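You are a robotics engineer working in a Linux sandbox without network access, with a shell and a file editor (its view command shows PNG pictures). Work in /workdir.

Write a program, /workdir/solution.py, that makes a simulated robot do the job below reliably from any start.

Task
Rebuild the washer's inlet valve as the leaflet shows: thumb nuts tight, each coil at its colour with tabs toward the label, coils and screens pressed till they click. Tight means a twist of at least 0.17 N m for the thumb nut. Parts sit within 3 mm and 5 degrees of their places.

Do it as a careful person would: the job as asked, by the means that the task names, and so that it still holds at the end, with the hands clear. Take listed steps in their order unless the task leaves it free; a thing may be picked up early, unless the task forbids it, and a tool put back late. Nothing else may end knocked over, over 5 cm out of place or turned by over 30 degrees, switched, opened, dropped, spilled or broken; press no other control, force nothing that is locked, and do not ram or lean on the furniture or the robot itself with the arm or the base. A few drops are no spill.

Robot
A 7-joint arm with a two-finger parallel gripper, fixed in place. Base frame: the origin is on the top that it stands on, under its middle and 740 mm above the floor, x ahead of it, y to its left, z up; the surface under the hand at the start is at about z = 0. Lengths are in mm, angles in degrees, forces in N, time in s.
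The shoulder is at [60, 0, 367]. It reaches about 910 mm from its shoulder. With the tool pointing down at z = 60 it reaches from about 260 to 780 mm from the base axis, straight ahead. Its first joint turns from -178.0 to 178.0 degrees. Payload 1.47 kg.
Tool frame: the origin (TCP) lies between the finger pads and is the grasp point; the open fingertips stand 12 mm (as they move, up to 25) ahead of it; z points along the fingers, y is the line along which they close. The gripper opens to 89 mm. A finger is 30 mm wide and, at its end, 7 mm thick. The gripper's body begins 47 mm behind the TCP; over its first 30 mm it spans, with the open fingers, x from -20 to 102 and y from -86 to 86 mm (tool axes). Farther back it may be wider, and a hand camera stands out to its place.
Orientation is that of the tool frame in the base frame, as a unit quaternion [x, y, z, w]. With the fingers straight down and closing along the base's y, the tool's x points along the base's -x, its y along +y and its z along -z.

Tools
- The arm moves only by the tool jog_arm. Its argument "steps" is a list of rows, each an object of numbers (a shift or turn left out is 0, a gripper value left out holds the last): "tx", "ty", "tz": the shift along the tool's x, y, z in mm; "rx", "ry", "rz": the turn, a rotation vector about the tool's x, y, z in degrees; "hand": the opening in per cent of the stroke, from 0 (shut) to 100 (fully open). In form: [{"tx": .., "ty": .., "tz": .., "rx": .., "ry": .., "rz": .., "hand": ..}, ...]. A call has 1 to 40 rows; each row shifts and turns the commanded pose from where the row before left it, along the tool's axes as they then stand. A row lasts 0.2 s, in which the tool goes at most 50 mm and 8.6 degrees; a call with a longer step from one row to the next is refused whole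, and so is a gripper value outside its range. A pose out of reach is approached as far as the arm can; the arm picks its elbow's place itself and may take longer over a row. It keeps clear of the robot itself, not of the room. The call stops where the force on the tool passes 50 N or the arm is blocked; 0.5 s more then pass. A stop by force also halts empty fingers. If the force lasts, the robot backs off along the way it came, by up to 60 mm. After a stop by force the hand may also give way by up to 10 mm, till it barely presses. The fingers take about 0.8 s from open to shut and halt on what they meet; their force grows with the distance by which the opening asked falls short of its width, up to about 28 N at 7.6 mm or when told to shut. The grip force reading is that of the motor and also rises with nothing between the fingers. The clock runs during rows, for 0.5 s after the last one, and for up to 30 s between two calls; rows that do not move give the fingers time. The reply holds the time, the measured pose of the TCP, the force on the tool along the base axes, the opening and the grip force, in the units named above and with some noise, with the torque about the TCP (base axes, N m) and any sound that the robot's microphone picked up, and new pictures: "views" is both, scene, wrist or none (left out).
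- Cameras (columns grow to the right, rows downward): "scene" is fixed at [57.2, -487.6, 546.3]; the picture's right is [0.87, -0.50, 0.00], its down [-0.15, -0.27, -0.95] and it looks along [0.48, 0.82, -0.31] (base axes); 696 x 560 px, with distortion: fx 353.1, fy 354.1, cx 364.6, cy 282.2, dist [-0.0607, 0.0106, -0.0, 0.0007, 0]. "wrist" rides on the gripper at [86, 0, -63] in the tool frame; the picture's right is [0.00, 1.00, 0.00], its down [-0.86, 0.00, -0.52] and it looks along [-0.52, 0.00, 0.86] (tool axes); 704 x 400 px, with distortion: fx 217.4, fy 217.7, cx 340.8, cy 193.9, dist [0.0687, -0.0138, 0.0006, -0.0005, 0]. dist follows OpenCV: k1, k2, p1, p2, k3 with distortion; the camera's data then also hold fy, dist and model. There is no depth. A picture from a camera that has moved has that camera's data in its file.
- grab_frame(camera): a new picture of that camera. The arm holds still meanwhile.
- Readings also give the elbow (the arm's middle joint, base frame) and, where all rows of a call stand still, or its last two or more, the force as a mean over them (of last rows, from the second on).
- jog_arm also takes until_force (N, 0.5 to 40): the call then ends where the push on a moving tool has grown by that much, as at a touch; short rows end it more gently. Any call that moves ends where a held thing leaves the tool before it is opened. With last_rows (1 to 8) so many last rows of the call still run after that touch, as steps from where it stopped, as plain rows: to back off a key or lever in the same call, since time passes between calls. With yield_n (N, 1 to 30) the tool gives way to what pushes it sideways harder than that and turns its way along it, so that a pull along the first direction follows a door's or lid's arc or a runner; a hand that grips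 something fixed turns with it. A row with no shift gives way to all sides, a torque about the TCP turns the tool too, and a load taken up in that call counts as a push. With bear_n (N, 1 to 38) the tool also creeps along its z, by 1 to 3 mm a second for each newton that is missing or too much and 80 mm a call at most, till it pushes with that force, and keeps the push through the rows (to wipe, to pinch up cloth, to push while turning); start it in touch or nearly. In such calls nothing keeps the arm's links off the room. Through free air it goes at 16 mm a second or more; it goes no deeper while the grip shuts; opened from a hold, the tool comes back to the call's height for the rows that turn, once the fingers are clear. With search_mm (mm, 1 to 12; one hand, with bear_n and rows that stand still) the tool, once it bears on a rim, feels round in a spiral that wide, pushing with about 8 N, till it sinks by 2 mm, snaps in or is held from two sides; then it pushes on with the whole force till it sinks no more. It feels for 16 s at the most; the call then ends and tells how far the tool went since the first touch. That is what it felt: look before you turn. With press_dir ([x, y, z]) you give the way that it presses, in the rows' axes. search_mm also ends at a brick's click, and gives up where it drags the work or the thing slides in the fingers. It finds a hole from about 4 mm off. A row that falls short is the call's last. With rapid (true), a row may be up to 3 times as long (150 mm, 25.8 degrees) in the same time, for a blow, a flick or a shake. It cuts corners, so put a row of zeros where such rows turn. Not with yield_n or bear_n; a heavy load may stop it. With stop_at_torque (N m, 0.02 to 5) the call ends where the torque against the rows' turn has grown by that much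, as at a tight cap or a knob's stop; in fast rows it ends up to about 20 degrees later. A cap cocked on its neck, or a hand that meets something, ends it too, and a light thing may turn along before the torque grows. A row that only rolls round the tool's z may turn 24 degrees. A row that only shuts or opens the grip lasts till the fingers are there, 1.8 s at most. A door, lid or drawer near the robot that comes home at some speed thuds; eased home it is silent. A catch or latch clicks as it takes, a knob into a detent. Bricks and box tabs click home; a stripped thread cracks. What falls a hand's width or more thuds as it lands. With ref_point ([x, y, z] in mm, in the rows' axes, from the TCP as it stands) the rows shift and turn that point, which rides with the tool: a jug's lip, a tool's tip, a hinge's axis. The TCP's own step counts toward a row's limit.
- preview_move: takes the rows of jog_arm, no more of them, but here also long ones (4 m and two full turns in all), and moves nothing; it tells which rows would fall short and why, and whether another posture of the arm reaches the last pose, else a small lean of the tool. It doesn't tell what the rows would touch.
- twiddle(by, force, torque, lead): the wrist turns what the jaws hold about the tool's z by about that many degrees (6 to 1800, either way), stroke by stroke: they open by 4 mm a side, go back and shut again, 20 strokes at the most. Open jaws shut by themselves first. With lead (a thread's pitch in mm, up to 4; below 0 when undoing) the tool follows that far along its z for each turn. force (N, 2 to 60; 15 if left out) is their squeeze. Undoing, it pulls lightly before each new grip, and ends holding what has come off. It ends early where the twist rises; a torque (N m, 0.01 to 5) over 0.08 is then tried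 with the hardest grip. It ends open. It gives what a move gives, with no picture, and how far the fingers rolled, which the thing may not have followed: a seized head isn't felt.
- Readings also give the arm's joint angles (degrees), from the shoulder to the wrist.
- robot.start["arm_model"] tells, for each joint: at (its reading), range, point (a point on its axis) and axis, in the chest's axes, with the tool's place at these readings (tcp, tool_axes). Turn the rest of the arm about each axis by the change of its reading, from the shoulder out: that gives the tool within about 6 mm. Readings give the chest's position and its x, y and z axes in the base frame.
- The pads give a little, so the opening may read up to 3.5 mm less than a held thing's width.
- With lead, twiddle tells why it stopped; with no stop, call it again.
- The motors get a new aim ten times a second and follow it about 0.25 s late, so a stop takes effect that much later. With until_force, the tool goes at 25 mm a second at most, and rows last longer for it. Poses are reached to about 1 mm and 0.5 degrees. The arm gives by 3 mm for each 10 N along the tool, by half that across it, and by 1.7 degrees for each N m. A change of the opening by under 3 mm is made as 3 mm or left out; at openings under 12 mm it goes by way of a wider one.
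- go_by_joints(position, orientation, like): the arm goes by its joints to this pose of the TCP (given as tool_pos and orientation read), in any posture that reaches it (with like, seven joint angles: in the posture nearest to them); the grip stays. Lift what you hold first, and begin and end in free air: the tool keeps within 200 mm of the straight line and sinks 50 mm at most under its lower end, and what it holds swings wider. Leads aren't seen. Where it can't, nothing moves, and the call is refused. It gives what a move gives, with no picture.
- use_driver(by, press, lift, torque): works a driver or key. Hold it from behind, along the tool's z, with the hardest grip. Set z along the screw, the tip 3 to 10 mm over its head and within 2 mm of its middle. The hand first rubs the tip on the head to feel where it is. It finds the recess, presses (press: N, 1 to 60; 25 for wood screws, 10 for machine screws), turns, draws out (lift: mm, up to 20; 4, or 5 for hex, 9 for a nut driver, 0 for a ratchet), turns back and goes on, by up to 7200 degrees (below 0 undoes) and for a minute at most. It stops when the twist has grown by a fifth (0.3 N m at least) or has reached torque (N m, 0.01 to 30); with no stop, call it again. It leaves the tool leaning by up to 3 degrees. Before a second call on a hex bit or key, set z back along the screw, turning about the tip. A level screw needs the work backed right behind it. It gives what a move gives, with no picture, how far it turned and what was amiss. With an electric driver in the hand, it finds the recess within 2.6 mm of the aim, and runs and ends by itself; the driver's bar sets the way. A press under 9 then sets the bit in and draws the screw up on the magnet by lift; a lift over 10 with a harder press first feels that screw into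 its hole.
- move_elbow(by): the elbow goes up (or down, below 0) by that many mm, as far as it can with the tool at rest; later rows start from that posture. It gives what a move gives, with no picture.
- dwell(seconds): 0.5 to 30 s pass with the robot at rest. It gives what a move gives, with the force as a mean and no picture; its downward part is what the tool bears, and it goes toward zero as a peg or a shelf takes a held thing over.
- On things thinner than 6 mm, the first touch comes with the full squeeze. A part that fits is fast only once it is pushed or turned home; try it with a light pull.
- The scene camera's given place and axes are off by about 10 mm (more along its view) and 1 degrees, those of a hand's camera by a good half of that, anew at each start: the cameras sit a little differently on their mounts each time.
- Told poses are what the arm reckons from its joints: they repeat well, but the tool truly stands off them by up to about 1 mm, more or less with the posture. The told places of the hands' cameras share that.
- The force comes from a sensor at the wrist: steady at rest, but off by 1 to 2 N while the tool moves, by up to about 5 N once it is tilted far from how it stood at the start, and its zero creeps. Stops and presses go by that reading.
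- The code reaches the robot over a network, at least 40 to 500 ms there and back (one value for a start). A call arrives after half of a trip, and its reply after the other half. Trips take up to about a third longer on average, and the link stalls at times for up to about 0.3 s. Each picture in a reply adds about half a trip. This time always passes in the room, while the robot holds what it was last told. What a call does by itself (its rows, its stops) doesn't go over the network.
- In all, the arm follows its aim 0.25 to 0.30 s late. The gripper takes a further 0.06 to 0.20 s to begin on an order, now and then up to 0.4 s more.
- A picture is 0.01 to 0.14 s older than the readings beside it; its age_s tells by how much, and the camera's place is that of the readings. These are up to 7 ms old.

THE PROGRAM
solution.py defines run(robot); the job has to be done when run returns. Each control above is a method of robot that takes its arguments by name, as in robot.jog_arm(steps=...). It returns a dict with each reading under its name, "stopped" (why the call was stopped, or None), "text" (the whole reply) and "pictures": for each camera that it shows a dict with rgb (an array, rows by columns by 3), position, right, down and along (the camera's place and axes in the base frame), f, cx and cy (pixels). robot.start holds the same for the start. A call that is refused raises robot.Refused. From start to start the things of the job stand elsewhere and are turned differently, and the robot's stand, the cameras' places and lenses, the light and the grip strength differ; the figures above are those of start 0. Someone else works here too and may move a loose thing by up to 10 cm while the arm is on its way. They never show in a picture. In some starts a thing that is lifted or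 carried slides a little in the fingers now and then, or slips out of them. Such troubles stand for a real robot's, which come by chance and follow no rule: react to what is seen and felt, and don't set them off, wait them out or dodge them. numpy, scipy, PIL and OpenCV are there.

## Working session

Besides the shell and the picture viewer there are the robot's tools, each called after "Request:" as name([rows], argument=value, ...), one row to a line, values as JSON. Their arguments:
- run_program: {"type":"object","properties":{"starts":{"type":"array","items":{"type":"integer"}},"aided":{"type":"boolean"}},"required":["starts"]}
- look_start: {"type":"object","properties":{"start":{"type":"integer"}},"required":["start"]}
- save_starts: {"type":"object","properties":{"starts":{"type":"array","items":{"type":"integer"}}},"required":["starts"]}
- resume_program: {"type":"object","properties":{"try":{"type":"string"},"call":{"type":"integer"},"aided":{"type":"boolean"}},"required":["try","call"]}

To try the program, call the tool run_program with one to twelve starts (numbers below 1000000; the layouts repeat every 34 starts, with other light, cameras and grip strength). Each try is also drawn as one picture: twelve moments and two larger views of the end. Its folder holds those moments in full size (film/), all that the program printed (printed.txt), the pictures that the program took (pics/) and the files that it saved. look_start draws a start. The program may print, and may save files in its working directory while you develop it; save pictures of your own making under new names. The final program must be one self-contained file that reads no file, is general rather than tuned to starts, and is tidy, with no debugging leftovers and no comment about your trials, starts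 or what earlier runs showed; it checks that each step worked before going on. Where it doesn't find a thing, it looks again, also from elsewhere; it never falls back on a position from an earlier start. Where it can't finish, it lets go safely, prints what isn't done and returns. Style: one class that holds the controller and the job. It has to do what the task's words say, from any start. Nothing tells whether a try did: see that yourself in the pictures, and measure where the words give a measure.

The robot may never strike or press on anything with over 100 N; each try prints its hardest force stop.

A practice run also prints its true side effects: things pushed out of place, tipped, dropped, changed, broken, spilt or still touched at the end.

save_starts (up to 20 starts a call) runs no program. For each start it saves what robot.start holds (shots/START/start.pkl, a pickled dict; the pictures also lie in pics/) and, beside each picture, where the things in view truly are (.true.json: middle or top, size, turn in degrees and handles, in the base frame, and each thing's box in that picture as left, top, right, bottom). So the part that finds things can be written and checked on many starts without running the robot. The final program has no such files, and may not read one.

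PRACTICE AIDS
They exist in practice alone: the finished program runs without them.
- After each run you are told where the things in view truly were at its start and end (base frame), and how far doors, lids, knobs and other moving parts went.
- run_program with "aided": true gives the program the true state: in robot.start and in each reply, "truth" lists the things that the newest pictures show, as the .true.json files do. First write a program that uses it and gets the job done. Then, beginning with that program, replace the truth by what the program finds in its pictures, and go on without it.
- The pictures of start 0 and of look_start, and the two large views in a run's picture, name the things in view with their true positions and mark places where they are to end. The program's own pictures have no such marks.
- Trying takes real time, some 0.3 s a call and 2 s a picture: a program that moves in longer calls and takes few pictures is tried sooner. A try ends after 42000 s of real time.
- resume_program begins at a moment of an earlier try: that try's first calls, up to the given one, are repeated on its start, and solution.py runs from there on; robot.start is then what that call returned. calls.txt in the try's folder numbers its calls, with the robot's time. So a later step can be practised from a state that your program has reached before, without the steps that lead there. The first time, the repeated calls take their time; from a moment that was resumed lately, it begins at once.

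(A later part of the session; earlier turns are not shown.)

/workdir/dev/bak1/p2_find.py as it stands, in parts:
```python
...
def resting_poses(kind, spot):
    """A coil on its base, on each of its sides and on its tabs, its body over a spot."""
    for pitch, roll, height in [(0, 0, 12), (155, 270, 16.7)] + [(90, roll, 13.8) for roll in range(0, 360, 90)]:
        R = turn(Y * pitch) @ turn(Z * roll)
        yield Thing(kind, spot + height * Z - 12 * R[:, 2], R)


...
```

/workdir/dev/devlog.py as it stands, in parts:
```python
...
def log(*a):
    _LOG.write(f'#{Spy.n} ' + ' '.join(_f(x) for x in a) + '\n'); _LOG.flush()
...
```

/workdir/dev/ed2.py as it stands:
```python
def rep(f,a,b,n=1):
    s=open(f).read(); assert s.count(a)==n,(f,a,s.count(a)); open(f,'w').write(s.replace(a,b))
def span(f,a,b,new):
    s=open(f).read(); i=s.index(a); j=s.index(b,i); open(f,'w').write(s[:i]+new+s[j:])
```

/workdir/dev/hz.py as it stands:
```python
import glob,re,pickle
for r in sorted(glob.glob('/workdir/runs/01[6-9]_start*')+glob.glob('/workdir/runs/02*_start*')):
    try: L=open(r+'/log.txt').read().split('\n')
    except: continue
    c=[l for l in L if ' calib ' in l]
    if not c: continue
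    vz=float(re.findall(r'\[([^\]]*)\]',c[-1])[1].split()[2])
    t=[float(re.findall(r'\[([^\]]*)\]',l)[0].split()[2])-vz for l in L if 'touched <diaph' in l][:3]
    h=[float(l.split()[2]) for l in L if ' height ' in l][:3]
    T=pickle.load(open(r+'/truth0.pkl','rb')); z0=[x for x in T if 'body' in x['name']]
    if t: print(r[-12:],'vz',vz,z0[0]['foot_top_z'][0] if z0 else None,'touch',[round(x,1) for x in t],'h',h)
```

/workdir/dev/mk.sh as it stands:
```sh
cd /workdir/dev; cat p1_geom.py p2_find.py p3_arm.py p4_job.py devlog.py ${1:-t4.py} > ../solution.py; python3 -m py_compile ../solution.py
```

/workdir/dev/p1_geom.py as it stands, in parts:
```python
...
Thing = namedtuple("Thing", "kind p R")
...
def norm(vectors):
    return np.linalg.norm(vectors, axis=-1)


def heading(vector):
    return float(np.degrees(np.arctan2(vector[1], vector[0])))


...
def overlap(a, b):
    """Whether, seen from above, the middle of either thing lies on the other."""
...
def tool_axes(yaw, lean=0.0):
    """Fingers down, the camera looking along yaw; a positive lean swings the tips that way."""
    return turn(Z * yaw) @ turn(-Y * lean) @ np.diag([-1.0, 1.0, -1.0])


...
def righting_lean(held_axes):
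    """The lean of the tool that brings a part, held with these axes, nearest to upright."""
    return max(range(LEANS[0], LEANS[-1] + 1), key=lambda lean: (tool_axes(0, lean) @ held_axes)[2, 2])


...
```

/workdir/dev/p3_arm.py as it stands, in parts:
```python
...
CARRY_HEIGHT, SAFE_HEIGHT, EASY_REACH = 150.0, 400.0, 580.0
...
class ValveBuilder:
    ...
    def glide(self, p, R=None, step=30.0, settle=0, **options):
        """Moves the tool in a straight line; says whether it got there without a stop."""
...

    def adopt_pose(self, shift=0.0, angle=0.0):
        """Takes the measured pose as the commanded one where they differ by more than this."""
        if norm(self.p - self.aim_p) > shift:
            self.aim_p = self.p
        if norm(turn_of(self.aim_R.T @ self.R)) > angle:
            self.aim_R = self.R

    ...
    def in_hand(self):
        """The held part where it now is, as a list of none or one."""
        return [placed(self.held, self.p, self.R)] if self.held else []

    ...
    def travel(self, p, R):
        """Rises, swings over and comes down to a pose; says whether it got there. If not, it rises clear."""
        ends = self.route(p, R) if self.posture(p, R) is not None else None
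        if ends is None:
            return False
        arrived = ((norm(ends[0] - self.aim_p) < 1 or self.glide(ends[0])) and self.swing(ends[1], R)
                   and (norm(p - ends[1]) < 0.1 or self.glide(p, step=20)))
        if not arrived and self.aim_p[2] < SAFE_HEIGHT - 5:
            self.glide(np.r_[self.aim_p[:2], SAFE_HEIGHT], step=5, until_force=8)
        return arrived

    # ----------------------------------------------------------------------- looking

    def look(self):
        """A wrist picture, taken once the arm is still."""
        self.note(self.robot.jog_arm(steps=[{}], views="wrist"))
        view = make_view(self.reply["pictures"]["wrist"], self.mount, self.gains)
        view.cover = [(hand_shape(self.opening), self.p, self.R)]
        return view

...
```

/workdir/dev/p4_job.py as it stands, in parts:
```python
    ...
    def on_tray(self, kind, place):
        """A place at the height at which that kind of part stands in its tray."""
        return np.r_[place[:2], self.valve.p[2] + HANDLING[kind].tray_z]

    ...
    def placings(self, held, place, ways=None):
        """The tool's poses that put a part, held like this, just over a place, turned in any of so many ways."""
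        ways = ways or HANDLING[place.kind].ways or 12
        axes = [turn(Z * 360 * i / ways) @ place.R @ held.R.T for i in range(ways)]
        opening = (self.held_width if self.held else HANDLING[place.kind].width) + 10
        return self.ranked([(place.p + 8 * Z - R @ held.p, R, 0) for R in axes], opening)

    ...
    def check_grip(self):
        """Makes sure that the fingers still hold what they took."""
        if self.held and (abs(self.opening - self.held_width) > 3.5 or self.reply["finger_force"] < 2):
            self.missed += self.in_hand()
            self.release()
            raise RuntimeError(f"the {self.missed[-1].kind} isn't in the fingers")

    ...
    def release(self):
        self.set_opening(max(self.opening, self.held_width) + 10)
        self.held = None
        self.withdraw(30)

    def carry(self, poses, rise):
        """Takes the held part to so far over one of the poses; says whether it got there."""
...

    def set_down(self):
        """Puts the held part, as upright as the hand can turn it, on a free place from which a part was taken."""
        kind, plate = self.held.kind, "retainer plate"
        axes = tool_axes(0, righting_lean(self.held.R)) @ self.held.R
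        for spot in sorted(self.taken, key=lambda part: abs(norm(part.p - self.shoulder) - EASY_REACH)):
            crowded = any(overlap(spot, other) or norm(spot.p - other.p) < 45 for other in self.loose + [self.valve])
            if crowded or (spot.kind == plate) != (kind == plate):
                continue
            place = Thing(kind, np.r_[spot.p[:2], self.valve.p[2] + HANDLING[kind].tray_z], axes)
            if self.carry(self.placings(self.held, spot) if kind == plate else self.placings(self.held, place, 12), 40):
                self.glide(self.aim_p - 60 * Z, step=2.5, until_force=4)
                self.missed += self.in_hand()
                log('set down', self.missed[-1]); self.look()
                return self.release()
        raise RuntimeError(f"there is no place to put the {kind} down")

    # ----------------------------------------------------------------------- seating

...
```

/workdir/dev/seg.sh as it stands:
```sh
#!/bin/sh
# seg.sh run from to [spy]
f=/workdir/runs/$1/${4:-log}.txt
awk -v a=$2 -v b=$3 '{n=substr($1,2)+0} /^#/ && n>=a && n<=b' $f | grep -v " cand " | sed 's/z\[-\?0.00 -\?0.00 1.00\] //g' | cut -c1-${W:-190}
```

```bash
cd /workdir/dev && grep -h "robot's body" ../runs/022_start*/spy.txt | sed 's/.*g[0-9.]* //' | cut -c1-200 | sort | uniq -c | sort -rn | head -5
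cat > e36.py <<'EOF'
from ed2 import *
rep('p3_arm.py','''        if not arrived and self.aim_p[2] < SAFE_HEIGHT - 5:
            self.glide(np.r_[self.aim_p[:2], SAFE_HEIGHT], step=5, until_force=8)
        return arrived
''','''        if not arrived and self.aim_p[2] < SAFE_HEIGHT - 5:
            self.rise_clear()
        return arrived

    def rise_clear(self):
        """Goes straight up. If the tool leans too far for that, it's first stood upright."""
        above = np.r_[self.aim_p[:2], SAFE_HEIGHT]
        if not self.glide(above, step=5, until_force=8) and not self.touched() and self.aim_R[2, 2] > -0.85:
            if self.glide(self.aim_p + 15 * Z, tool_axes(heading(self.aim_R[:, 1]) - 90), step=1, until_force=8):
                self.glide(above, step=5, until_force=8)
''')
rep('p3_arm.py','''    def adopt_pose(self''','''    def touched(self):
        """Whether the last move was ended by a force."""
        return "force" in str(self.reply["stopped"])

    def adopt_pose(self''')
span('p4_job.py','    def set_down(self):','    # ----------------------------------------------------------------------- seating','''    def resting_poses(self):
        """Sets of poses that put the held part down: as upright as may be where a part stood, else as it was."""
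        kind, plate = self.held.kind, "retainer plate"
        spots = sorted(self.taken, key=lambda part: abs(norm(part.p - self.shoulder) - EASY_REACH))
        for share, spot in product((1, 0.85, 0.6), spots):
            crowded = any(overlap(spot, other) or norm(spot.p - other.p) < 45 for other in self.loose + [self.valve])
            if not crowded and plate not in (kind, spot.kind):
                axes = tool_axes(0, share * righting_lean(self.held.R)) @ self.held.R
                yield self.placings(self.held, Thing(kind, self.on_tray(kind, spot.p), axes), 12)
        yield self.placings(self.held, self.taken[-1])

    def set_down(self):
        """Puts the held part down on a free place, or else on what is under it."""
        for poses in self.resting_poses():
            if self.carry(poses, 40):
                break
        self.glide(np.r_[self.aim_p[:2], self.valve.p[2]], step=2.5, until_force=4)
        if not self.touched():
            self.check_grip()
            raise RuntimeError(f"there is no place to put the {self.held.kind} down")
        self.missed += self.in_hand()
        log('set down', self.missed[-1]); self.look()
        self.release()

''')
EOF
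python3 e36.py && sh mk.sh && grep -h "" ../runs/020_start*/spy.txt | sed 's/.* g[0-9.]* //; s/{.*//; s/[0-9.]\+/N/g; s/ J\[.*//' | cut -c1-150 | sort | uniq -c | sort -rn | head -20
```

```text
   2426  {'out of reach, approached as far as the arm can': "row 1 (row 1: the arm would meet the robot's body; short by 5.0 mm and 0.0 degrees)"}
   1264  {'out of reach, approached as far as the arm can': "row 1 (row 1: the arm would meet the robot's body; short by 28.0 mm and 0.0 degrees)"}
    539  {'out of reach, approached as far as the arm can': "row 1 (row 1: the arm would meet the robot's body; short by 23.0 mm and 0.0 degrees)"}
    470  {'out of reach, approached as far as the arm can': "row 1 (row 1: the arm would meet the robot's body; short by 21.0 mm and 0.0 degrees)"}
     79  {'out of reach, approached as far as the arm can': "row 1 (row 1: the arm would meet the robot's body; short by 29.0 mm and 0.0 degrees)"}
   3926  
    304 stopped in row N: force 
    114 #N None preview_move n=N tz=N -> None FNone TNone wNone gNone  
     13 the twist at the wrist rose to the torque asked for 
      8 stopped in row N: it sank and bears again, or is held from two sides; the commanded pose is now the measured one 
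      4 stopped in row N: the held thing left the tool; the commanded pose is now the measured one 
      1 stopped in row N: the force on the tool passed its limit at N N (the readings are from after the stop); the commanded pose is now the measured one 
      1 #N go_by_joints p=[N N N] REFUSED it found no way there; nothing moved
```

Request:
run_program(starts=[159,160,161,162,163,164,165,166,167,168], aided=true)

```text
start 159: the program ran to its end; ended at 1270 s after 512 calls; force stops 0; side effects: none; picture: runs/023_start159/film.png
truly, at the start (base frame, mm): inlet valve body middle [379.0, -406.0, 25.0], turned 23.0 degrees; diaphragm middle [371.0, -686.0, 6.0], turned 93.0 degrees; guide tube middle [316.0, -689.0, 19.0], turned 93.0 degrees; diaphragm middle [368.0, -631.0, 6.0], turned 93.0 degrees; guide tube middle [313.0, -634.0, 19.0], turned 93.0 degrees; diaphragm middle [365.0, -576.0, 6.0], turned 93.0 degrees; guide tube middle [310.0, -579.0, 19.0], turned 93.0 degrees; retainer plate middle [225.0, -140.0, 11.0], turned 87.0 degrees; thumb nut middle [278.0, -178.0, 8.0], turned 87.0 degrees; thumb nut middle [282.0, -108.0, 8.0], turned 87.0 degrees; red coil middle [339.0, -81.0, 17.0], turned 87.0 degrees; yellow coil middle [331.0, -211.0, 17.0], turned 87.0 degrees; blue coil middle [335.0, -146.0, 17.0], turned 87.0 degrees; inlet screen middle [260.0, -667.0, 11.0], turned 93.0 degrees; inlet screen middle [257.0, -607.0, 11.0], turned 93.0 degrees; coil tray middle [280.0, -143.0, 1.0], turned 87.0 degrees
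truly, at the end (base frame, mm): inlet valve body middle [379.0, -406.0, 25.0], turned 23.0 degrees; guide tube middle [418.0, -395.0, 58.0], turned 87.0 degrees; guide tube middle [381.0, -411.0, 58.0], turned 86.0 degrees; guide tube middle [344.0, -427.0, 58.0], turned 116.0 degrees; retainer plate middle [382.0, -410.0, 45.0], turned -157.0 degrees; thumb nut middle [307.0, -441.0, 52.0], turned 85.0 degrees; thumb nut middle [455.0, -380.0, 52.0], turned 91.0 degrees; red coil middle [344.0, -427.0, 68.0], turned 21.0 degrees; yellow coil middle [381.0, -411.0, 68.0], turned 22.0 degrees; blue coil middle [418.0, -395.0, 68.0], turned 22.0 degrees; inlet screen middle [390.0, -350.0, 48.0], turned 116.0 degrees; inlet screen middle [331.0, -375.0, 48.0], turned 116.0 degrees; diaphragm tray middle [313.0, -634.0, -1.0], turned 93.0 degrees; coil tray middle [280.0, -143.0, 1.0], turned 87.0 degrees; small red t-shirt middle [54.0, -274.0, 25.0], its own corners (two of the hem, then the upper outer ends) [[23.0, -287.0, 3.0], [49.0, -293.0, -4.0], [117.0, -357.0, -5.0], [21.0, -176.0, -4.0]], the middle of its top edge [97.0, -255.0, -4.0], 22% lying open

start 160: the program ran to its end; ended at 1236 s after 524 calls; force stops 0; side effects: none; picture: runs/023_start160/film.png
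truly, at the start (base frame, mm): inlet valve body middle [472.0, 218.0, 28.0], turned 95.0 degrees; diaphragm middle [191.0, 211.0, 9.0], turned -3.0 degrees; guide tube middle [194.0, 266.0, 23.0], turned -3.0 degrees; diaphragm middle [246.0, 208.0, 9.0], turned -3.0 degrees; guide tube middle [249.0, 263.0, 23.0], turned -3.0 degrees; diaphragm middle [301.0, 205.0, 9.0], turned -3.0 degrees; guide tube middle [304.0, 260.0, 23.0], turned -3.0 degrees; retainer plate middle [730.0, 288.0, 15.0], turned 1.0 degrees; thumb nut middle [697.0, 232.0, 11.0], turned 1.0 degrees; thumb nut middle [767.0, 234.0, 11.0], turned 1.0 degrees; red coil middle [798.0, 179.0, 21.0], turned 1.0 degrees; yellow coil middle [668.0, 176.0, 21.0], turned 1.0 degrees; blue coil middle [733.0, 178.0, 21.0], turned 1.0 degrees; inlet screen middle [222.0, 320.0, 14.0], turned -3.0 degrees; inlet screen middle [282.0, 316.0, 14.0], turned -3.0 degrees
truly, at the end (base frame, mm): inlet valve body middle [472.0, 218.0, 28.0], turned 95.0 degrees; guide tube middle [474.0, 259.0, 62.0], turned -59.0 degrees; guide tube middle [478.0, 219.0, 62.0], turned -58.0 degrees; guide tube middle [481.0, 179.0, 62.0], turned -26.0 degrees; retainer plate middle [477.0, 218.0, 49.0], turned 96.0 degrees; thumb nut middle [469.0, 298.0, 55.0], turned 16.0 degrees; thumb nut middle [484.0, 139.0, 55.0], turned 12.0 degrees; red coil middle [481.0, 179.0, 72.0], turned 95.0 degrees; yellow coil middle [478.0, 219.0, 72.0], turned 94.0 degrees; blue coil middle [474.0, 259.0, 72.0], turned 95.0 degrees; inlet screen middle [422.0, 246.0, 52.0], turned -28.0 degrees; inlet screen middle [428.0, 182.0, 52.0], turned -28.0 degrees; diaphragm tray middle [249.0, 263.0, 2.0], turned -3.0 degrees; small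 red t-shirt middle [635.0, 482.0, 28.0], its own corners (two of the hem, then the upper outer ends) [[625.0, 515.0, 6.0], [617.0, 490.0, -1.0], [546.0, 429.0, -1.0], [736.0, 504.0, 0.0]], the middle of its top edge [649.0, 438.0, 0.0], 22% lying open; coil tray middle [732.0, 233.0, 4.0], turned 1.0 degrees; inlet valve leaflet middle [219.0, 545.0, 131.0], turned -5.0 degrees

start 161: the program ran to its end; ended at 1305 s after 587 calls; force stops 0; side effects: none; picture: runs/023_start161/film.png
truly, at the start (base frame, mm): inlet valve body middle [517.0, 92.0, 30.0], turned -8.0 degrees; diaphragm middle [231.0, 131.0, 11.0], turned -11.0 degrees; guide tube middle [242.0, 185.0, 25.0], turned -11.0 degrees; diaphragm middle [285.0, 121.0, 11.0], turned -11.0 degrees; guide tube middle [296.0, 175.0, 25.0], turned -11.0 degrees; diaphragm middle [339.0, 110.0, 11.0], turned -11.0 degrees; guide tube middle [349.0, 164.0, 25.0], turned -11.0 degrees; retainer plate middle [784.0, 141.0, 17.0], turned -11.0 degrees; thumb nut middle [739.0, 93.0, 13.0], turned -11.0 degrees; thumb nut middle [808.0, 80.0, 13.0], turned -11.0 degrees; red coil middle [826.0, 20.0, 23.0], turned -11.0 degrees; yellow coil middle [699.0, 45.0, 23.0], turned -11.0 degrees; blue coil middle [763.0, 33.0, 23.0], turned -11.0 degrees; inlet screen middle [277.0, 234.0, 16.0], turned -11.0 degrees; inlet screen middle [336.0, 223.0, 16.0], turned -11.0 degrees; diaphragm tray middle [296.0, 175.0, 4.0], turned -11.0 degrees
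truly, at the end (base frame, mm): inlet valve body middle [516.0, 92.0, 30.0], turned -8.0 degrees; guide tube middle [477.0, 93.0, 64.0], turned -51.0 degrees; guide tube middle [556.0, 81.0, 64.0], turned -47.0 degrees; guide tube middle [516.0, 87.0, 64.0], turned -21.0 degrees; retainer plate middle [516.0, 86.0, 51.0], turned -9.0 degrees; thumb nut middle [595.0, 75.0, 57.0], turned -7.0 degrees; thumb nut middle [436.0, 98.0, 57.0], turned -13.0 degrees; red coil middle [477.0, 93.0, 74.0], turned -8.0 degrees; yellow coil middle [516.0, 87.0, 74.0], turned -7.0 degrees; blue coil middle [556.0, 81.0, 74.0], turned -8.0 degrees; inlet screen middle [555.0, 133.0, 54.0], turned -21.0 degrees; inlet screen middle [492.0, 143.0, 54.0], turned -20.0 degrees; coil tray middle [773.0, 87.0, 6.0], turned -11.0 degrees; small red t-shirt middle [709.0, 335.0, 30.0], its own corners (two of the hem, then the upper outer ends) [[704.0, 369.0, 8.0], [692.0, 345.0, 1.0], [613.0, 295.0, 1.0], [812.0, 342.0, 2.0]], the middle of its top edge [717.0, 289.0, 2.0], 22% lying open; diaphragm tray middle [296.0, 174.0, 4.0], turned -11.0 degrees; inlet valve leaflet middle [382.0, 401.0, 133.0], turned -15.0 degrees
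Trouble: the thumb nut isn't in the fingers.
Trouble: something is in the way to the thumb nut.

start 162: the program ran to its end; ended at 661 s after 282 calls; force stops 0; side effects: none; picture: runs/023_start162/film.png
truly, at the start (base frame, mm): inlet valve body middle [548.0, -55.0, 24.0], turned -133.0 degrees; diaphragm middle [764.0, -247.0, 5.0], turned 136.0 degrees; guide tube middle [726.0, -286.0, 19.0], turned 136.0 degrees; diaphragm middle [725.0, -209.0, 5.0], turned 136.0 degrees; guide tube middle [686.0, -248.0, 19.0], turned 136.0 degrees; diaphragm middle [685.0, -170.0, 5.0], turned 136.0 degrees; guide tube middle [647.0, -210.0, 19.0], turned 136.0 degrees; retainer plate middle [294.0, 56.0, 11.0], turned 127.0 degrees; thumb nut middle [359.0, 61.0, 7.0], turned 127.0 degrees; thumb nut middle [317.0, 117.0, 7.0], turned 127.0 degrees; red coil middle [343.0, 174.0, 17.0], turned 127.0 degrees; yellow coil middle [421.0, 70.0, 17.0], turned 127.0 degrees; blue coil middle [382.0, 122.0, 17.0], turned 127.0 degrees; inlet screen middle [670.0, -309.0, 10.0], turned 136.0 degrees; inlet screen middle [627.0, -267.0, 10.0], turned 136.0 degrees; coil tray middle [338.0, 89.0, 0.0], turned 127.0 degrees
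truly, at the end (base frame, mm): inlet valve body middle [548.0, -55.0, 24.0], turned -133.0 degrees; diaphragm middle [545.0, -51.0, 40.0], turned 152.0 degrees; guide tube middle [726.0, -287.0, 19.0], turned 136.0 degrees; diaphragm middle [583.0, -94.0, 16.0], turned 118.0 degrees; guide tube middle [687.0, -248.0, 19.0], turned 136.0 degrees; diaphragm middle [572.0, -23.0, 40.0], turned 154.0 degrees; guide tube middle [647.0, -210.0, 19.0], turned 136.0 degrees; retainer plate middle [294.0, 56.0, 11.0], turned 127.0 degrees; thumb nut middle [359.0, 61.0, 7.0], turned 127.0 degrees; thumb nut middle [317.0, 117.0, 7.0], turned 127.0 degrees; red coil middle [343.0, 174.0, 17.0], turned 127.0 degrees; yellow coil middle [421.0, 70.0, 17.0], turned 127.0 degrees; blue coil middle [382.0, 122.0, 17.0], turned 127.0 degrees; inlet screen middle [670.0, -309.0, 10.0], turned 136.0 degrees; inlet screen middle [627.0, -267.0, 10.0], turned 136.0 degrees
Trouble: the diaphragm isn't in the fingers.
Trouble: the diaphragm isn't where it was.
Trouble: the hand can't get at the diaphragm.
Trouble: the diaphragm isn't where it was.
Trouble: the diaphragm isn't where it was.
Trouble: the hand can't get at the diaphragm.
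Trouble: the diaphragm isn't where it was.
Trouble: the diaphragm isn't where it was.
Trouble: the diaphragm isn't where it was.
Not done, as the diaphragm can't be fitted. Still to be fitted: diaphragm, guide tube, guide tube, guide tube, retainer plate, thumb nut, thumb nut, screen, screen, red coil, yellow coil, blue coil.

start 163: the program ran to its end; ended at 1147 s after 535 calls; force stops 1, the hardest at 50 N; side effects: none; picture: runs/023_start163/film.png
truly, at the start (base frame, mm): inlet valve body middle [354.0, 329.0, 26.0], turned -84.0 degrees; diaphragm middle [111.0, 265.0, 7.0], turned 15.0 degrees; guide tube middle [97.0, 318.0, 20.0], turned 15.0 degrees; diaphragm middle [165.0, 279.0, 7.0], turned 15.0 degrees; guide tube middle [151.0, 332.0, 20.0], turned 15.0 degrees; diaphragm middle [218.0, 293.0, 7.0], turned 15.0 degrees; guide tube middle [204.0, 346.0, 20.0], turned 15.0 degrees; retainer plate middle [605.0, 509.0, 12.0], turned 15.0 degrees; thumb nut middle [586.0, 447.0, 9.0], turned 15.0 degrees; thumb nut middle [653.0, 465.0, 9.0], turned 15.0 degrees; red coil middle [696.0, 419.0, 18.0], turned 15.0 degrees; yellow coil middle [571.0, 386.0, 18.0], turned 15.0 degrees; blue coil middle [634.0, 403.0, 18.0], turned 15.0 degrees; inlet screen middle [107.0, 378.0, 12.0], turned 15.0 degrees; inlet screen middle [166.0, 393.0, 12.0], turned 15.0 degrees
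truly, at the end (base frame, mm): inlet valve body middle [354.0, 328.0, 26.0], turned -84.0 degrees; guide tube middle [354.0, 288.0, 59.0], turned -9.0 degrees; guide tube middle [349.0, 328.0, 59.0], turned -37.0 degrees; guide tube middle [345.0, 368.0, 59.0], turned -7.0 degrees; retainer plate middle [349.0, 327.0, 46.0], turned 96.0 degrees; thumb nut middle [358.0, 248.0, 53.0], turned 29.0 degrees; thumb nut middle [340.0, 407.0, 53.0], turned 29.0 degrees; red coil middle [345.0, 368.0, 70.0], turned -84.0 degrees; yellow coil middle [349.0, 328.0, 70.0], turned -83.0 degrees; blue coil middle [354.0, 288.0, 70.0], turned -84.0 degrees; inlet screen middle [404.0, 302.0, 50.0], turned -39.0 degrees; inlet screen middle [366.0, 537.0, 6.0], turned 52.0 degrees; diaphragm tray middle [151.0, 332.0, 0.0], turned 15.0 degrees; coil tray middle [620.0, 456.0, 2.0], turned 15.0 degrees; small red t-shirt middle [451.0, 659.0, 26.0], its own corners (two of the hem, then the upper outer ends) [[432.0, 687.0, 4.0], [432.0, 660.0, -3.0], [382.0, 580.0, -4.0], [540.0, 711.0, -3.0]], the middle of its top edge [478.0, 621.0, -3.0], 22% lying open
Not done: a screen is on its seat, but didn't click or come tight.

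start 164: the program ran to its end; ended at 1157 s after 521 calls; force stops 0; side effects: none; picture: runs/023_start164/film.png
truly, at the start (base frame, mm): inlet valve body middle [399.0, -379.0, 28.0], turned 104.0 degrees; diaphragm middle [461.0, -668.0, 9.0], turned 99.0 degrees; guide tube middle [407.0, -676.0, 23.0], turned 99.0 degrees; diaphragm middle [453.0, -614.0, 9.0], turned 99.0 degrees; guide tube middle [399.0, -622.0, 23.0], turned 99.0 degrees; diaphragm middle [445.0, -559.0, 9.0], turned 99.0 degrees; guide tube middle [390.0, -568.0, 23.0], turned 99.0 degrees; retainer plate middle [261.0, -137.0, 15.0], turned 93.0 degrees; thumb nut middle [318.0, -169.0, 11.0], turned 93.0 degrees; thumb nut middle [314.0, -99.0, 11.0], turned 93.0 degrees; red coil middle [367.0, -66.0, 21.0], turned 93.0 degrees; yellow coil middle [375.0, -195.0, 21.0], turned 93.0 degrees; blue coil middle [371.0, -130.0, 21.0], turned 93.0 degrees; inlet screen middle [349.0, -660.0, 14.0], turned 99.0 degrees; inlet screen middle [340.0, -601.0, 14.0], turned 99.0 degrees; coil tray middle [316.0, -134.0, 4.0], turned 93.0 degrees
truly, at the end (base frame, mm): inlet valve body middle [399.0, -379.0, 28.0], turned 104.0 degrees; guide tube middle [395.0, -340.0, 62.0], turned 112.0 degrees; guide tube middle [404.0, -379.0, 62.0], turned 112.0 degrees; guide tube middle [414.0, -417.0, 62.0], turned 113.0 degrees; retainer plate middle [405.0, -379.0, 49.0], turned 104.0 degrees; thumb nut middle [423.0, -456.0, 55.0], turned 54.0 degrees; thumb nut middle [385.0, -300.0, 55.0], turned 55.0 degrees; red coil middle [414.0, -417.0, 72.0], turned 104.0 degrees; yellow coil middle [404.0, -379.0, 72.0], turned 104.0 degrees; blue coil middle [395.0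, -340.0, 72.0], turned 105.0 degrees; inlet screen middle [346.0, -359.0, 51.0], turned 112.0 degrees; inlet screen middle [361.0, -422.0, 51.0], turned 142.0 degrees; coil tray middle [316.0, -134.0, 4.0], turned 93.0 degrees; small red t-shirt middle [106.0, -289.0, 28.0], its own corners (two of the hem, then the upper outer ends) [[76.0, -305.0, 6.0], [102.0, -308.0, -1.0], [177.0, -365.0, -1.0], [64.0, -194.0, -1.0]], the middle of its top edge [146.0, -266.0, -1.0], 22% lying open; diaphragm tray middle [399.0, -622.0, 2.0], turned 99.0 degrees
Trouble: the screen isn't where it was.

start 165: the program ran to its end; ended at 1243 s after 542 calls; force stops 0; side effects: none; picture: runs/023_start165/film.png
truly, at the start (base frame, mm): inlet valve body middle [558.0, 27.0, 26.0], turned -19.0 degrees; diaphragm middle [815.0, -120.0, 7.0], turned 150.0 degrees; guide tube middle [788.0, -168.0, 21.0], turned 150.0 degrees; diaphragm middle [768.0, -93.0, 7.0], turned 150.0 degrees; guide tube middle [740.0, -140.0, 21.0], turned 150.0 degrees; diaphragm middle [720.0, -65.0, 7.0], turned 150.0 degrees; guide tube middle [693.0, -113.0, 21.0], turned 150.0 degrees; retainer plate middle [280.0, 60.0, 13.0], turned 147.0 degrees; thumb nut middle [339.0, 87.0, 9.0], turned 147.0 degrees; thumb nut middle [281.0, 125.0, 9.0], turned 147.0 degrees; red coil middle [286.0, 188.0, 19.0], turned 147.0 degrees; yellow coil middle [394.0, 117.0, 19.0], turned 147.0 degrees; blue coil middle [340.0, 152.0, 19.0], turned 147.0 degrees; inlet screen middle [738.0, -203.0, 12.0], turned 150.0 degrees; inlet screen middle [687.0, -173.0, 12.0], turned 150.0 degrees; coil tray middle [310.0, 106.0, 2.0], turned 147.0 degrees
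truly, at the end (base frame, mm): inlet valve body middle [558.0, 27.0, 26.0], turned -19.0 degrees; guide tube middle [595.0, 9.0, 60.0], turned 167.0 degrees; guide tube middle [557.0, 22.0, 60.0], turned 161.0 degrees; guide tube middle [519.0, 35.0, 60.0], turned 161.0 degrees; retainer plate middle [556.0, 22.0, 47.0], turned 161.0 degrees; thumb nut middle [480.0, 48.0, 53.0], turned 105.0 degrees; thumb nut middle [632.0, -3.0, 53.0], turned 101.0 degrees; red coil middle [519.0, 35.0, 70.0], turned -19.0 degrees; yellow coil middle [557.0, 22.0, 70.0], turned -19.0 degrees; blue coil middle [595.0, 9.0, 70.0], turned -18.0 degrees; inlet screen middle [603.0, 61.0, 49.0], turned 161.0 degrees; inlet screen middle [542.0, 82.0, 49.0], turned 163.0 degrees; diaphragm tray middle [741.0, -140.0, 0.0], turned 150.0 degrees; coil tray middle [310.0, 106.0, 2.0], turned 147.0 degrees; small red t-shirt middle [297.0, -159.0, 26.0], its own corners (two of the hem, then the upper outer ends) [[291.0, -192.0, 4.0], [310.0, -174.0, -3.0], [401.0, -152.0, -3.0], [197.0, -132.0, -3.0]], the middle of its top edge [304.0, -113.0, -3.0], 22% lying open
Trouble: the guide tube isn't where it was.

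start 166: the program ran to its end; ended at 1145 s after 515 calls; force stops 0; side effects: none; picture: runs/023_start166/film.png
truly, at the start (base frame, mm): inlet valve body middle [216.0, 496.0, 28.0], turned 114.0 degrees; diaphragm middle [86.0, 764.0, 9.0], turned -78.0 degrees; guide tube middle [140.0, 775.0, 22.0], turned -78.0 degrees; diaphragm middle [97.0, 710.0, 9.0], turned -78.0 degrees; guide tube middle [151.0, 721.0, 22.0], turned -78.0 degrees; diaphragm middle [108.0, 656.0, 9.0], turned -78.0 degrees; guide tube middle [162.0, 667.0, 22.0], turned -78.0 degrees; retainer plate middle [311.0, 252.0, 14.0], turned -82.0 degrees; thumb nut middle [252.0, 279.0, 11.0], turned -82.0 degrees; thumb nut middle [262.0, 209.0, 11.0], turned -82.0 degrees; red coil middle [212.0, 172.0, 20.0], turned -82.0 degrees; yellow coil middle [193.0, 300.0, 20.0], turned -82.0 degrees; blue coil middle [203.0, 236.0, 20.0], turned -82.0 degrees; inlet screen middle [199.0, 761.0, 14.0], turned -78.0 degrees; inlet screen middle [211.0, 702.0, 14.0], turned -78.0 degrees; coil tray middle [257.0, 244.0, 4.0], turned -82.0 degrees
truly, at the end (base frame, mm): inlet valve body middle [215.0, 495.0, 28.0], turned 114.0 degrees; guide tube middle [204.0, 535.0, 61.0], turned -54.0 degrees; guide tube middle [220.0, 498.0, 61.0], turned -85.0 degrees; guide tube middle [236.0, 461.0, 61.0], turned -85.0 degrees; retainer plate middle [221.0, 499.0, 48.0], turned -66.0 degrees; thumb nut middle [252.0, 424.0, 55.0], turned -85.0 degrees; thumb nut middle [188.0, 571.0, 55.0], turned -44.0 degrees; red coil middle [236.0, 461.0, 72.0], turned 114.0 degrees; yellow coil middle [220.0, 498.0, 72.0], turned 114.0 degrees; blue coil middle [204.0, 535.0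, 72.0], turned 113.0 degrees; inlet screen middle [159.0, 506.0, 51.0], turned -85.0 degrees; inlet screen middle [185.0, 447.0, 51.0], turned -88.0 degrees; diaphragm tray middle [151.0, 721.0, 2.0], turned -78.0 degrees; small red t-shirt middle [461.0, 403.0, 28.0], its own corners (two of the hem, then the upper outer ends) [[489.0, 420.0, 6.0], [463.0, 422.0, -1.0], [386.0, 476.0, -2.0], [507.0, 311.0, -1.0]], the middle of its top edge [421.0, 378.0, -1.0], 22% lying open; coil tray middle [257.0, 244.0, 4.0], turned -82.0 degrees; inlet valve leaflet middle [393.0, 828.0, 130.0], turned -80.0 degrees

start 167: the program ran to its end; ended at 1144 s after 540 calls; force stops 0; side effects: none; picture: runs/023_start167/film.png
truly, at the start (base frame, mm): inlet valve body middle [569.0, 10.0, 27.0], turned -139.0 degrees; diaphragm middle [800.0, -182.0, 8.0], turned 143.0 degrees; guide tube middle [767.0, -226.0, 22.0], turned 143.0 degrees; diaphragm middle [755.0, -149.0, 8.0], turned 143.0 degrees; guide tube middle [723.0, -193.0, 22.0], turned 143.0 degrees; diaphragm middle [711.0, -116.0, 8.0], turned 143.0 degrees; guide tube middle [679.0, -160.0, 22.0], turned 143.0 degrees; retainer plate middle [302.0, 70.0, 14.0], turned 139.0 degrees; thumb nut middle [365.0, 88.0, 10.0], turned 139.0 degrees; thumb nut middle [313.0, 134.0, 10.0], turned 139.0 degrees; red coil middle [326.0, 196.0, 20.0], turned 139.0 degrees; yellow coil middle [424.0, 110.0, 20.0], turned 139.0 degrees; blue coil middle [375.0, 153.0, 20.0], turned 139.0 degrees; inlet screen middle [714.0, -255.0, 13.0], turned 143.0 degrees; inlet screen middle [666.0, -219.0, 13.0], turned 143.0 degrees; coil tray middle [339.0, 111.0, 3.0], turned 139.0 degrees
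truly, at the end (base frame, mm): inlet valve body middle [569.0, 10.0, 27.0], turned -139.0 degrees; guide tube middle [536.0, -12.0, 61.0], turned 156.0 degrees; guide tube middle [566.0, 14.0, 61.0], turned -176.0 degrees; guide tube middle [597.0, 40.0, 61.0], turned 154.0 degrees; retainer plate middle [567.0, 14.0, 48.0], turned -139.0 degrees; thumb nut middle [626.0, 66.0, 54.0], turned 125.0 degrees; thumb nut middle [505.0, -38.0, 54.0], turned 95.0 degrees; red coil middle [597.0, 40.0, 71.0], turned -139.0 degrees; yellow coil middle [566.0, 14.0, 71.0], turned -140.0 degrees; blue coil middle [536.0, -12.0, 71.0], turned -138.0 degrees; inlet screen middle [575.0, -46.0, 50.0], turned 154.0 degrees; inlet screen middle [624.0, -5.0, 50.0], turned 153.0 degrees; coil tray middle [339.0, 111.0, 3.0], turned 139.0 degrees; diaphragm tray middle [723.0, -193.0, 1.0], turned 143.0 degrees; small red t-shirt middle [285.0, -152.0, 27.0], its own corners (two of the hem, then the upper outer ends) [[274.0, -184.0, 5.0], [295.0, -168.0, -2.0], [389.0, -160.0, -2.0], [190.0, -111.0, -2.0]], the middle of its top edge [299.0, -107.0, -2.0], 22% lying open; inlet valve leaflet middle [592.0, -409.0, 129.0], turned 140.0 degrees

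start 168: the program ran to its end; ended at 1314 s after 537 calls; force stops 1, the hardest at 69 N; side effects: none; picture: runs/023_start168/film.png
truly, at the start (base frame, mm): inlet valve body middle [463.0, 56.0, 25.0], turned 1.0 degrees; diaphragm middle [183.0, 76.0, 6.0], turned 0.0 degrees; guide tube middle [183.0, 131.0, 20.0], turned 0.0 degrees; diaphragm middle [238.0, 76.0, 6.0], turned 0.0 degrees; guide tube middle [238.0, 131.0, 20.0], turned 0.0 degrees; diaphragm middle [293.0, 76.0, 6.0], turned 0.0 degrees; guide tube middle [293.0, 131.0, 20.0], turned 0.0 degrees; retainer plate middle [756.0, 190.0, 12.0], turned -16.0 degrees; thumb nut middle [707.0, 147.0, 8.0], turned -16.0 degrees; thumb nut middle [775.0, 127.0, 8.0], turned -16.0 degrees; red coil middle [788.0, 66.0, 18.0], turned -16.0 degrees; yellow coil middle [663.0, 102.0, 18.0], turned -16.0 degrees; blue coil middle [726.0, 84.0, 18.0], turned -16.0 degrees; inlet screen middle [208.0, 186.0, 11.0], turned 0.0 degrees; inlet screen middle [268.0, 186.0, 11.0], turned 0.0 degrees; diaphragm tray middle [238.0, 131.0, -1.0], turned 0.0 degrees
truly, at the end (base frame, mm): inlet valve body middle [463.0, 55.0, 25.0], turned 2.0 degrees; guide tube middle [504.0, 51.0, 59.0], turned -26.0 degrees; guide tube middle [463.0, 50.0, 59.0], turned -28.0 degrees; guide tube middle [423.0, 50.0, 59.0], turned -29.0 degrees; retainer plate middle [463.0, 50.0, 46.0], turned 2.0 degrees; thumb nut middle [543.0, 53.0, 52.0], turned -38.0 degrees; thumb nut middle [383.0, 48.0, 52.0], turned -38.0 degrees; red coil middle [423.0, 50.0, 69.0], turned 1.0 degrees; yellow coil middle [463.0, 50.0, 69.0], turned 1.0 degrees; blue coil middle [504.0, 51.0, 69.0], turned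 2.0 degrees; inlet screen middle [494.0, 103.0, 48.0], turned 31.0 degrees; inlet screen middle [430.0, 101.0, 48.0], turned -28.0 degrees; coil tray middle [741.0, 137.0, 1.0], turned -16.0 degrees; diaphragm tray middle [238.0, 131.0, -1.0], turned 0.0 degrees; small red t-shirt middle [612.0, 370.0, 25.0], its own corners (two of the hem, then the upper outer ends) [[600.0, 402.0, 3.0], [593.0, 376.0, -4.0], [525.0, 312.0, -4.0], [711.0, 397.0, -4.0]], the middle of its top edge [628.0, 326.0, -4.0], 22% lying open; inlet valve leaflet middle [212.0, 362.0, 127.0], turned 6.0 degrees
```

```bash
cd /workdir/dev && grep -n "=====\|TROUBLE" ../runs/023_start163/log.txt | cut -c1-100 | tail -8; grep "passed its limit" ../runs/023_start16[38]/spy.txt | cut -c1-330; python3 hz.py 2>&1 | tail -12
```

```text
144:#233 ===== retainer plate 0.00 37.25
169:#264 ===== thumb nut -80.00 49.21
190:#299 ===== thumb nut 80.00 51.80
217:#338 ===== screen -32.00 60.40
243:#386 ===== screen 32.00 62.49
267:#430 ===== red coil -40.00 64.45
286:#464 ===== yellow coil 0.00 66.98
306:#499 ===== blue coil 40.00 69.69
../runs/023_start163/spy.txt:#380 895.3 jog_arm until_force=20 n=12 tz=17.0 rz=0.08 -> [395.5, 364.5, 69.8] F[-0.5, 0.6, 0.4] T[-0.13, 0.0, 0.0] w24.8 g20.9 stopped in row 11: the force on the tool passed its limit at 50 N (the readings are from after the stop); the commanded pose is now the measured one {'stops so far': '1, the
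../runs/023_start168/spy.txt:#90 182.7 jog_arm until_force=4 n=14 tx=-0.08 ty=-0.01 tz=21.0 -> [424.8, 49.9, 69.1] F[-1.4, -0.4, 4.7] T[0.06, -0.09, -0.01] w11.5 g27.8 stopped in row 12: the force on the tool passed its limit at 69 N (the readings are from after the stop); the commanded pose is now the measured one {'stops so fa
022_start131 vz -4.21 -5.0 touch [5.1] h []
022_start132 vz -6.22 -6.0 touch [4.7, 4.8, 6.7] h []
023_start159 vz -5.6 -6.0 touch [5.7, 5.7, 5.3] h [3.62, 3.52, 5.63]
023_start160 vz -1.81 -2.0 touch [5.4, 5.5, 5.4] h [3.52, 3.42, 3.42]
023_start161 vz 0.12 0.0 touch [5.3, 5.4, 5.4] h [3.52, 3.62, 3.96]
023_start162 vz -6.0 -6.0 touch [5.7, 5.8, 5.5] h [3.12, 2.13]
023_start163 vz -4.5 -5.0 touch [5.4, 5.3, 5.4] h [3.12, 3.22, 3.22]
023_start164 vz -1.93 -2.0 touch [6.1, 5.4, 5.8] h [3.72, 3.86, 1.84]
023_start165 vz -3.9 -4.0 touch [5.8, 5.5, 5.2] h [3.52, 3.86, 1.61]
023_start166 vz -2.39 -3.0 touch [5.0, 4.7, 4.5] h [3.32, 5.06, 6.86]
023_start167 vz -2.86 -3.0 touch [5.1, 5.0, 4.8] h [3.52, 4.06, 1.93]
023_start168 vz -5.27 -5.0 touch [5.3, 4.8, 4.8] h [6.02, 5.12, 3.52]
```

```bash
cd /workdir/dev && grep -n "=====\|TROUBLE" ../runs/023_start162/log.txt | cut -c1-100 | head -12
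```

```text
20:#62 ===== diaphragm -40.00 15.91
49:#94 ===== diaphragm 0.00 24.74
60:#117 TROUBLE the diaphragm isn't in the fingers
61:#118 ===== diaphragm 0.00 25.59
81:#149 ===== diaphragm 40.00 32.71
93:#165 TROUBLE the diaphragm isn't where it was
94:#166 ===== diaphragm 40.00 61.61
100:#171 TROUBLE the hand can't get at the diaphragm
101:#172 ===== diaphragm 40.00 73.41
111:#182 TROUBLE the diaphragm isn't where it was
112:#183 ===== diaphragm 40.00 85.45
122:#196 TROUBLE the diaphragm isn't where it was
```

```bash
cd /workdir/dev && W=210 ./seg.sh 023_start163 338 392; W=230 ./seg.sh 023_start163 366 386 spy
```

```text
#338 seat thumb nut 0.66 (1.00) 0.35 0.62
#338       TRUE thumb nut [358.0, 248.0, 53.0] y29.0 t0 [44.0, 61.0]
#338 ===== screen -32.00 60.40
#338 grip [164.44 391.95 35.70] -104.90 [0.00 0.00 -1.00]
#344 sight 0.77 <screen [164.61 392.42 0.34] t0 yaw-0.0> False
#346 sighted <screen [164.79 393.08 1.27] t0 yaw-0.0>
#346       TRUE inlet screen [166.0, 393.0, 12.0] y15.0 t0 [0.0, 23.0]
#348 sighted <screen [164.80 393.14 1.37] t0 yaw-0.0>
#348       TRUE inlet screen [166.0, 393.0, 12.0] y15.0 t0 [0.0, 23.0]
#351 touched <screen [164.64 392.01 0.04] t0 yaw-0.0>
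#357 held (0.39, [-0.47 0.18 0.00], [0.01 0.02 -0.00]) (0.33, [2.13 0.09 -4.07], [0.00 -2.66 0.00]) 0.37
#357       TRUE inlet screen [396.0, 366.0, 115.0] y-9.0 t0 [104.0, 127.0]
#357 valve 0.71 [0.37 -0.95 -0.00] -0.05
#359 held (0.40, [-0.33 0.09 0.00], [0.00 0.04 -0.00]) (0.28, [2.19 -0.02 8.08], [-0.01 -13.11 -0.00]) 0.38
#359       TRUE inlet screen [397.0, 365.0, 67.0] y-9.0 t0 [56.0, 79.0]
#359 valve 0.58 [0.01 0.46 0.00] 0.01
#361 lower [-0.04 -0.14 1.00] (-0.10, 0.40, 0.50) None
#361 height 1.00
#368 valve 0.60 [0.19 -0.50 -0.00] 0.05
#370 press 20 [0.61 0.85 1.17] (-0.90, -0.30, 3.00) None
#371 press 30 [-0.89 -0.45 -2.83] (-0.80, 0.10, 1.70) None
#372 press 40 [-0.49 -0.15 -2.83] (-0.70, 0.10, 1.10) None
#378 valve 0.59 [-0.00 0.34 -0.00] 0.08
#380 press 20 [0.01 -0.25 -2.83] (-0.50, 0.60, 0.40) None
#381 press 30 [0.11 -0.25 -2.83] (-0.40, 0.10, 0.60) None
#382 press 40 [0.11 0.05 -2.83] (-0.60, -0.10, 1.20) None
#386 seat screen 0.37 (0.00, 0.83) 1.22 1.68
#386       TRUE inlet screen [364.0, 530.0, 6.0] y61.0 t114 [-12.0, 24.0]
#386 ===== screen 32.00 62.49
#386 grip [106.67 376.63 35.70] -97.05 [0.00 0.00 -1.00]
#392 sight 0.75 <screen [106.83 377.00 0.34] t0 yaw-0.0> False
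#366 867.8 go_by_joints p=[395.49 364.75 145.34] -> [395.0, 365.0, 145.0] F[0.2, 0.6, -0.8] T[-0.12, 0.03, 0.0] w18.8 g0.0   J[47.9, 21.1, -0.4, 122.4, 0.5, 36.8, 10.4]
#367 868.7 jog_arm n=1 tz=11.71 -> [395.6, 365.2, 133.7] F[-0.3, 0.4, -0.5] T[-0.09, -0.03, 0.0] w18.8 g0.0  
#368 869.5 jog_arm views=wrist n=1 -> [395.5, 365.1, 133.8] F[0.1, 0.5, -0.5] T[-0.1, 0.02, 0.0] w18.8 g0.1  
#369 873.1 jog_arm until_force=4 n=14 tx=-0.15 ty=0.47 tz=55.0 rz=-0.05 -> [396.0, 364.7, 78.9] F[0.0, 0.7, -0.2] T[-0.13, 0.0, 0.01] w18.8 g0.1  
#370 876.2 jog_arm until_force=20 n=12 tz=17.0 rz=0.05 -> [396.1, 365.6, 73.8] F[-0.9, -0.3, 3.0] T[-0.13, 0.02, 0.0] w15.5 g14.4 stopped in row 12: force 
#371 879.2 jog_arm until_force=30 n=11 tz=16.17 rz=0.05 -> [394.6, 364.3, 69.8] F[-0.8, 0.1, 1.7] T[-0.13, 0.06, 0.0] w24.8 g20.9 stopped in row 11: force 
#372 882.2 jog_arm until_force=40 n=11 tz=16.17 rz=0.05 -> [395.0, 364.6, 69.8] F[-0.7, 0.1, 1.1] T[-0.11, 0.03, 0.0] w24.8 g21.2 stopped in row 11: force 
#373 883.4 jog_arm n=3 tz=-13.83 rz=0.05 -> [395.2, 365.0, 83.0] F[-0.2, 0.5, -0.8] T[-0.09, -0.01, 0.0] w24.8 g21.0  
#374 884.8 jog_arm until_force=7 n=4 tz=-20.0 -> [395.4, 364.8, 103.3] F[0.0, 0.9, -0.5] T[-0.15, -0.01, 0.0] w24.8 g20.7  
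#375 885.9 jog_arm n=2 tz=-41.71 -> [395.3, 364.5, 145.1] F[0.2, 0.4, -0.6] T[-0.08, 0.03, 0.0] w24.8 g21.2  
#376 887.3 go_by_joints p=[395.49 364.75 145.34] -> [395.6, 364.7, 145.8] F[0.2, 0.6, -0.4] T[-0.12, 0.03, 0.0] w24.8 g21.1   J[47.1, 21.0, 0.3, 122.5, 0.1, 36.7, -19.1]
#377 888.1 jog_arm n=1 tz=11.71 -> [395.5, 364.9, 133.5] F[0.1, 0.6, -0.5] T[-0.11, 0.02, 0.01] w24.8 g20.9  
#378 889.0 jog_arm views=wrist n=1 -> [395.5, 364.9, 133.6] F[0.0, 0.5, -0.3] T[-0.1, 0.0, 0.01] w24.8 g21.1  
#379 892.6 jog_arm until_force=4 n=14 tx=0.35 ty=-0.21 tz=55.0 rz=-0.08 -> [395.7, 364.6, 78.4] F[-0.3, 0.8, -0.3] T[-0.15, -0.04, 0.01] w24.8 g21.3  
#380 895.3 jog_arm until_force=20 n=12 tz=17.0 rz=0.08 -> [395.5, 364.5, 69.8] F[-0.5, 0.6, 0.4] T[-0.13, 0.0, 0.0] w24.8 g20.9 stopped in row 11: the force on the tool passed its limit at 50 N (the readings are from after the sto
#381 897.9 jog_arm until_force=30 n=9 tx=0.59 ty=-0.3 tz=12.17 rx=-0.22 ry=0.13 rz=-0.19 -> [395.6, 364.5, 69.8] F[-0.4, 0.1, 0.6] T[-0.08, 0.01, 0.0] w24.8 g20.5 stopped in row 9: force {'stops so far': '1, the hardest at 50 N'}
#382 900.9 jog_arm until_force=40 n=11 tx=0.59 ty=-0.29 tz=16.17 rx=-0.22 ry=0.13 rz=-0.19 -> [395.6, 364.8, 69.8] F[-0.6, -0.1, 1.2] T[-0.06, -0.03, 0.0] w24.8 g20.8 stopped in row 11: force {'stops so far': '1, the hardest at 50
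#383 902.1 jog_arm n=3 tx=0.55 ty=-0.36 tz=-13.85 rx=-0.22 ry=0.13 rz=-0.19 -> [395.2, 364.6, 82.8] F[0.1, 0.8, -0.5] T[-0.15, 0.01, -0.01] w24.8 g16.7  {'stops so far': '1, the hardest at 50 N'}
#384 903.6 jog_arm until_force=7 n=4 tz=-20.0 -> [395.0, 365.0, 102.8] F[-0.1, 0.5, -0.7] T[-0.1, -0.01, 0.0] w24.8 g16.9  {'stops so far': '1, the hardest at 50 N'}
#385 904.8 jog_arm n=1 hand=36 -> [395.1, 365.3, 103.0] F[-0.2, 1.0, -0.5] T[-0.18, -0.03, 0.0] w31.5 g0.0  {'stops so far': '1, the hardest at 50 N'}
#386 905.6 jog_arm views=wrist n=1 -> [395.1, 365.3, 103.0] F[-0.3, 0.6, -0.8] T[-0.12, -0.04, 0.0] w31.5 g0.1  {'stops so far': '1, the hardest at 50 N'}
```

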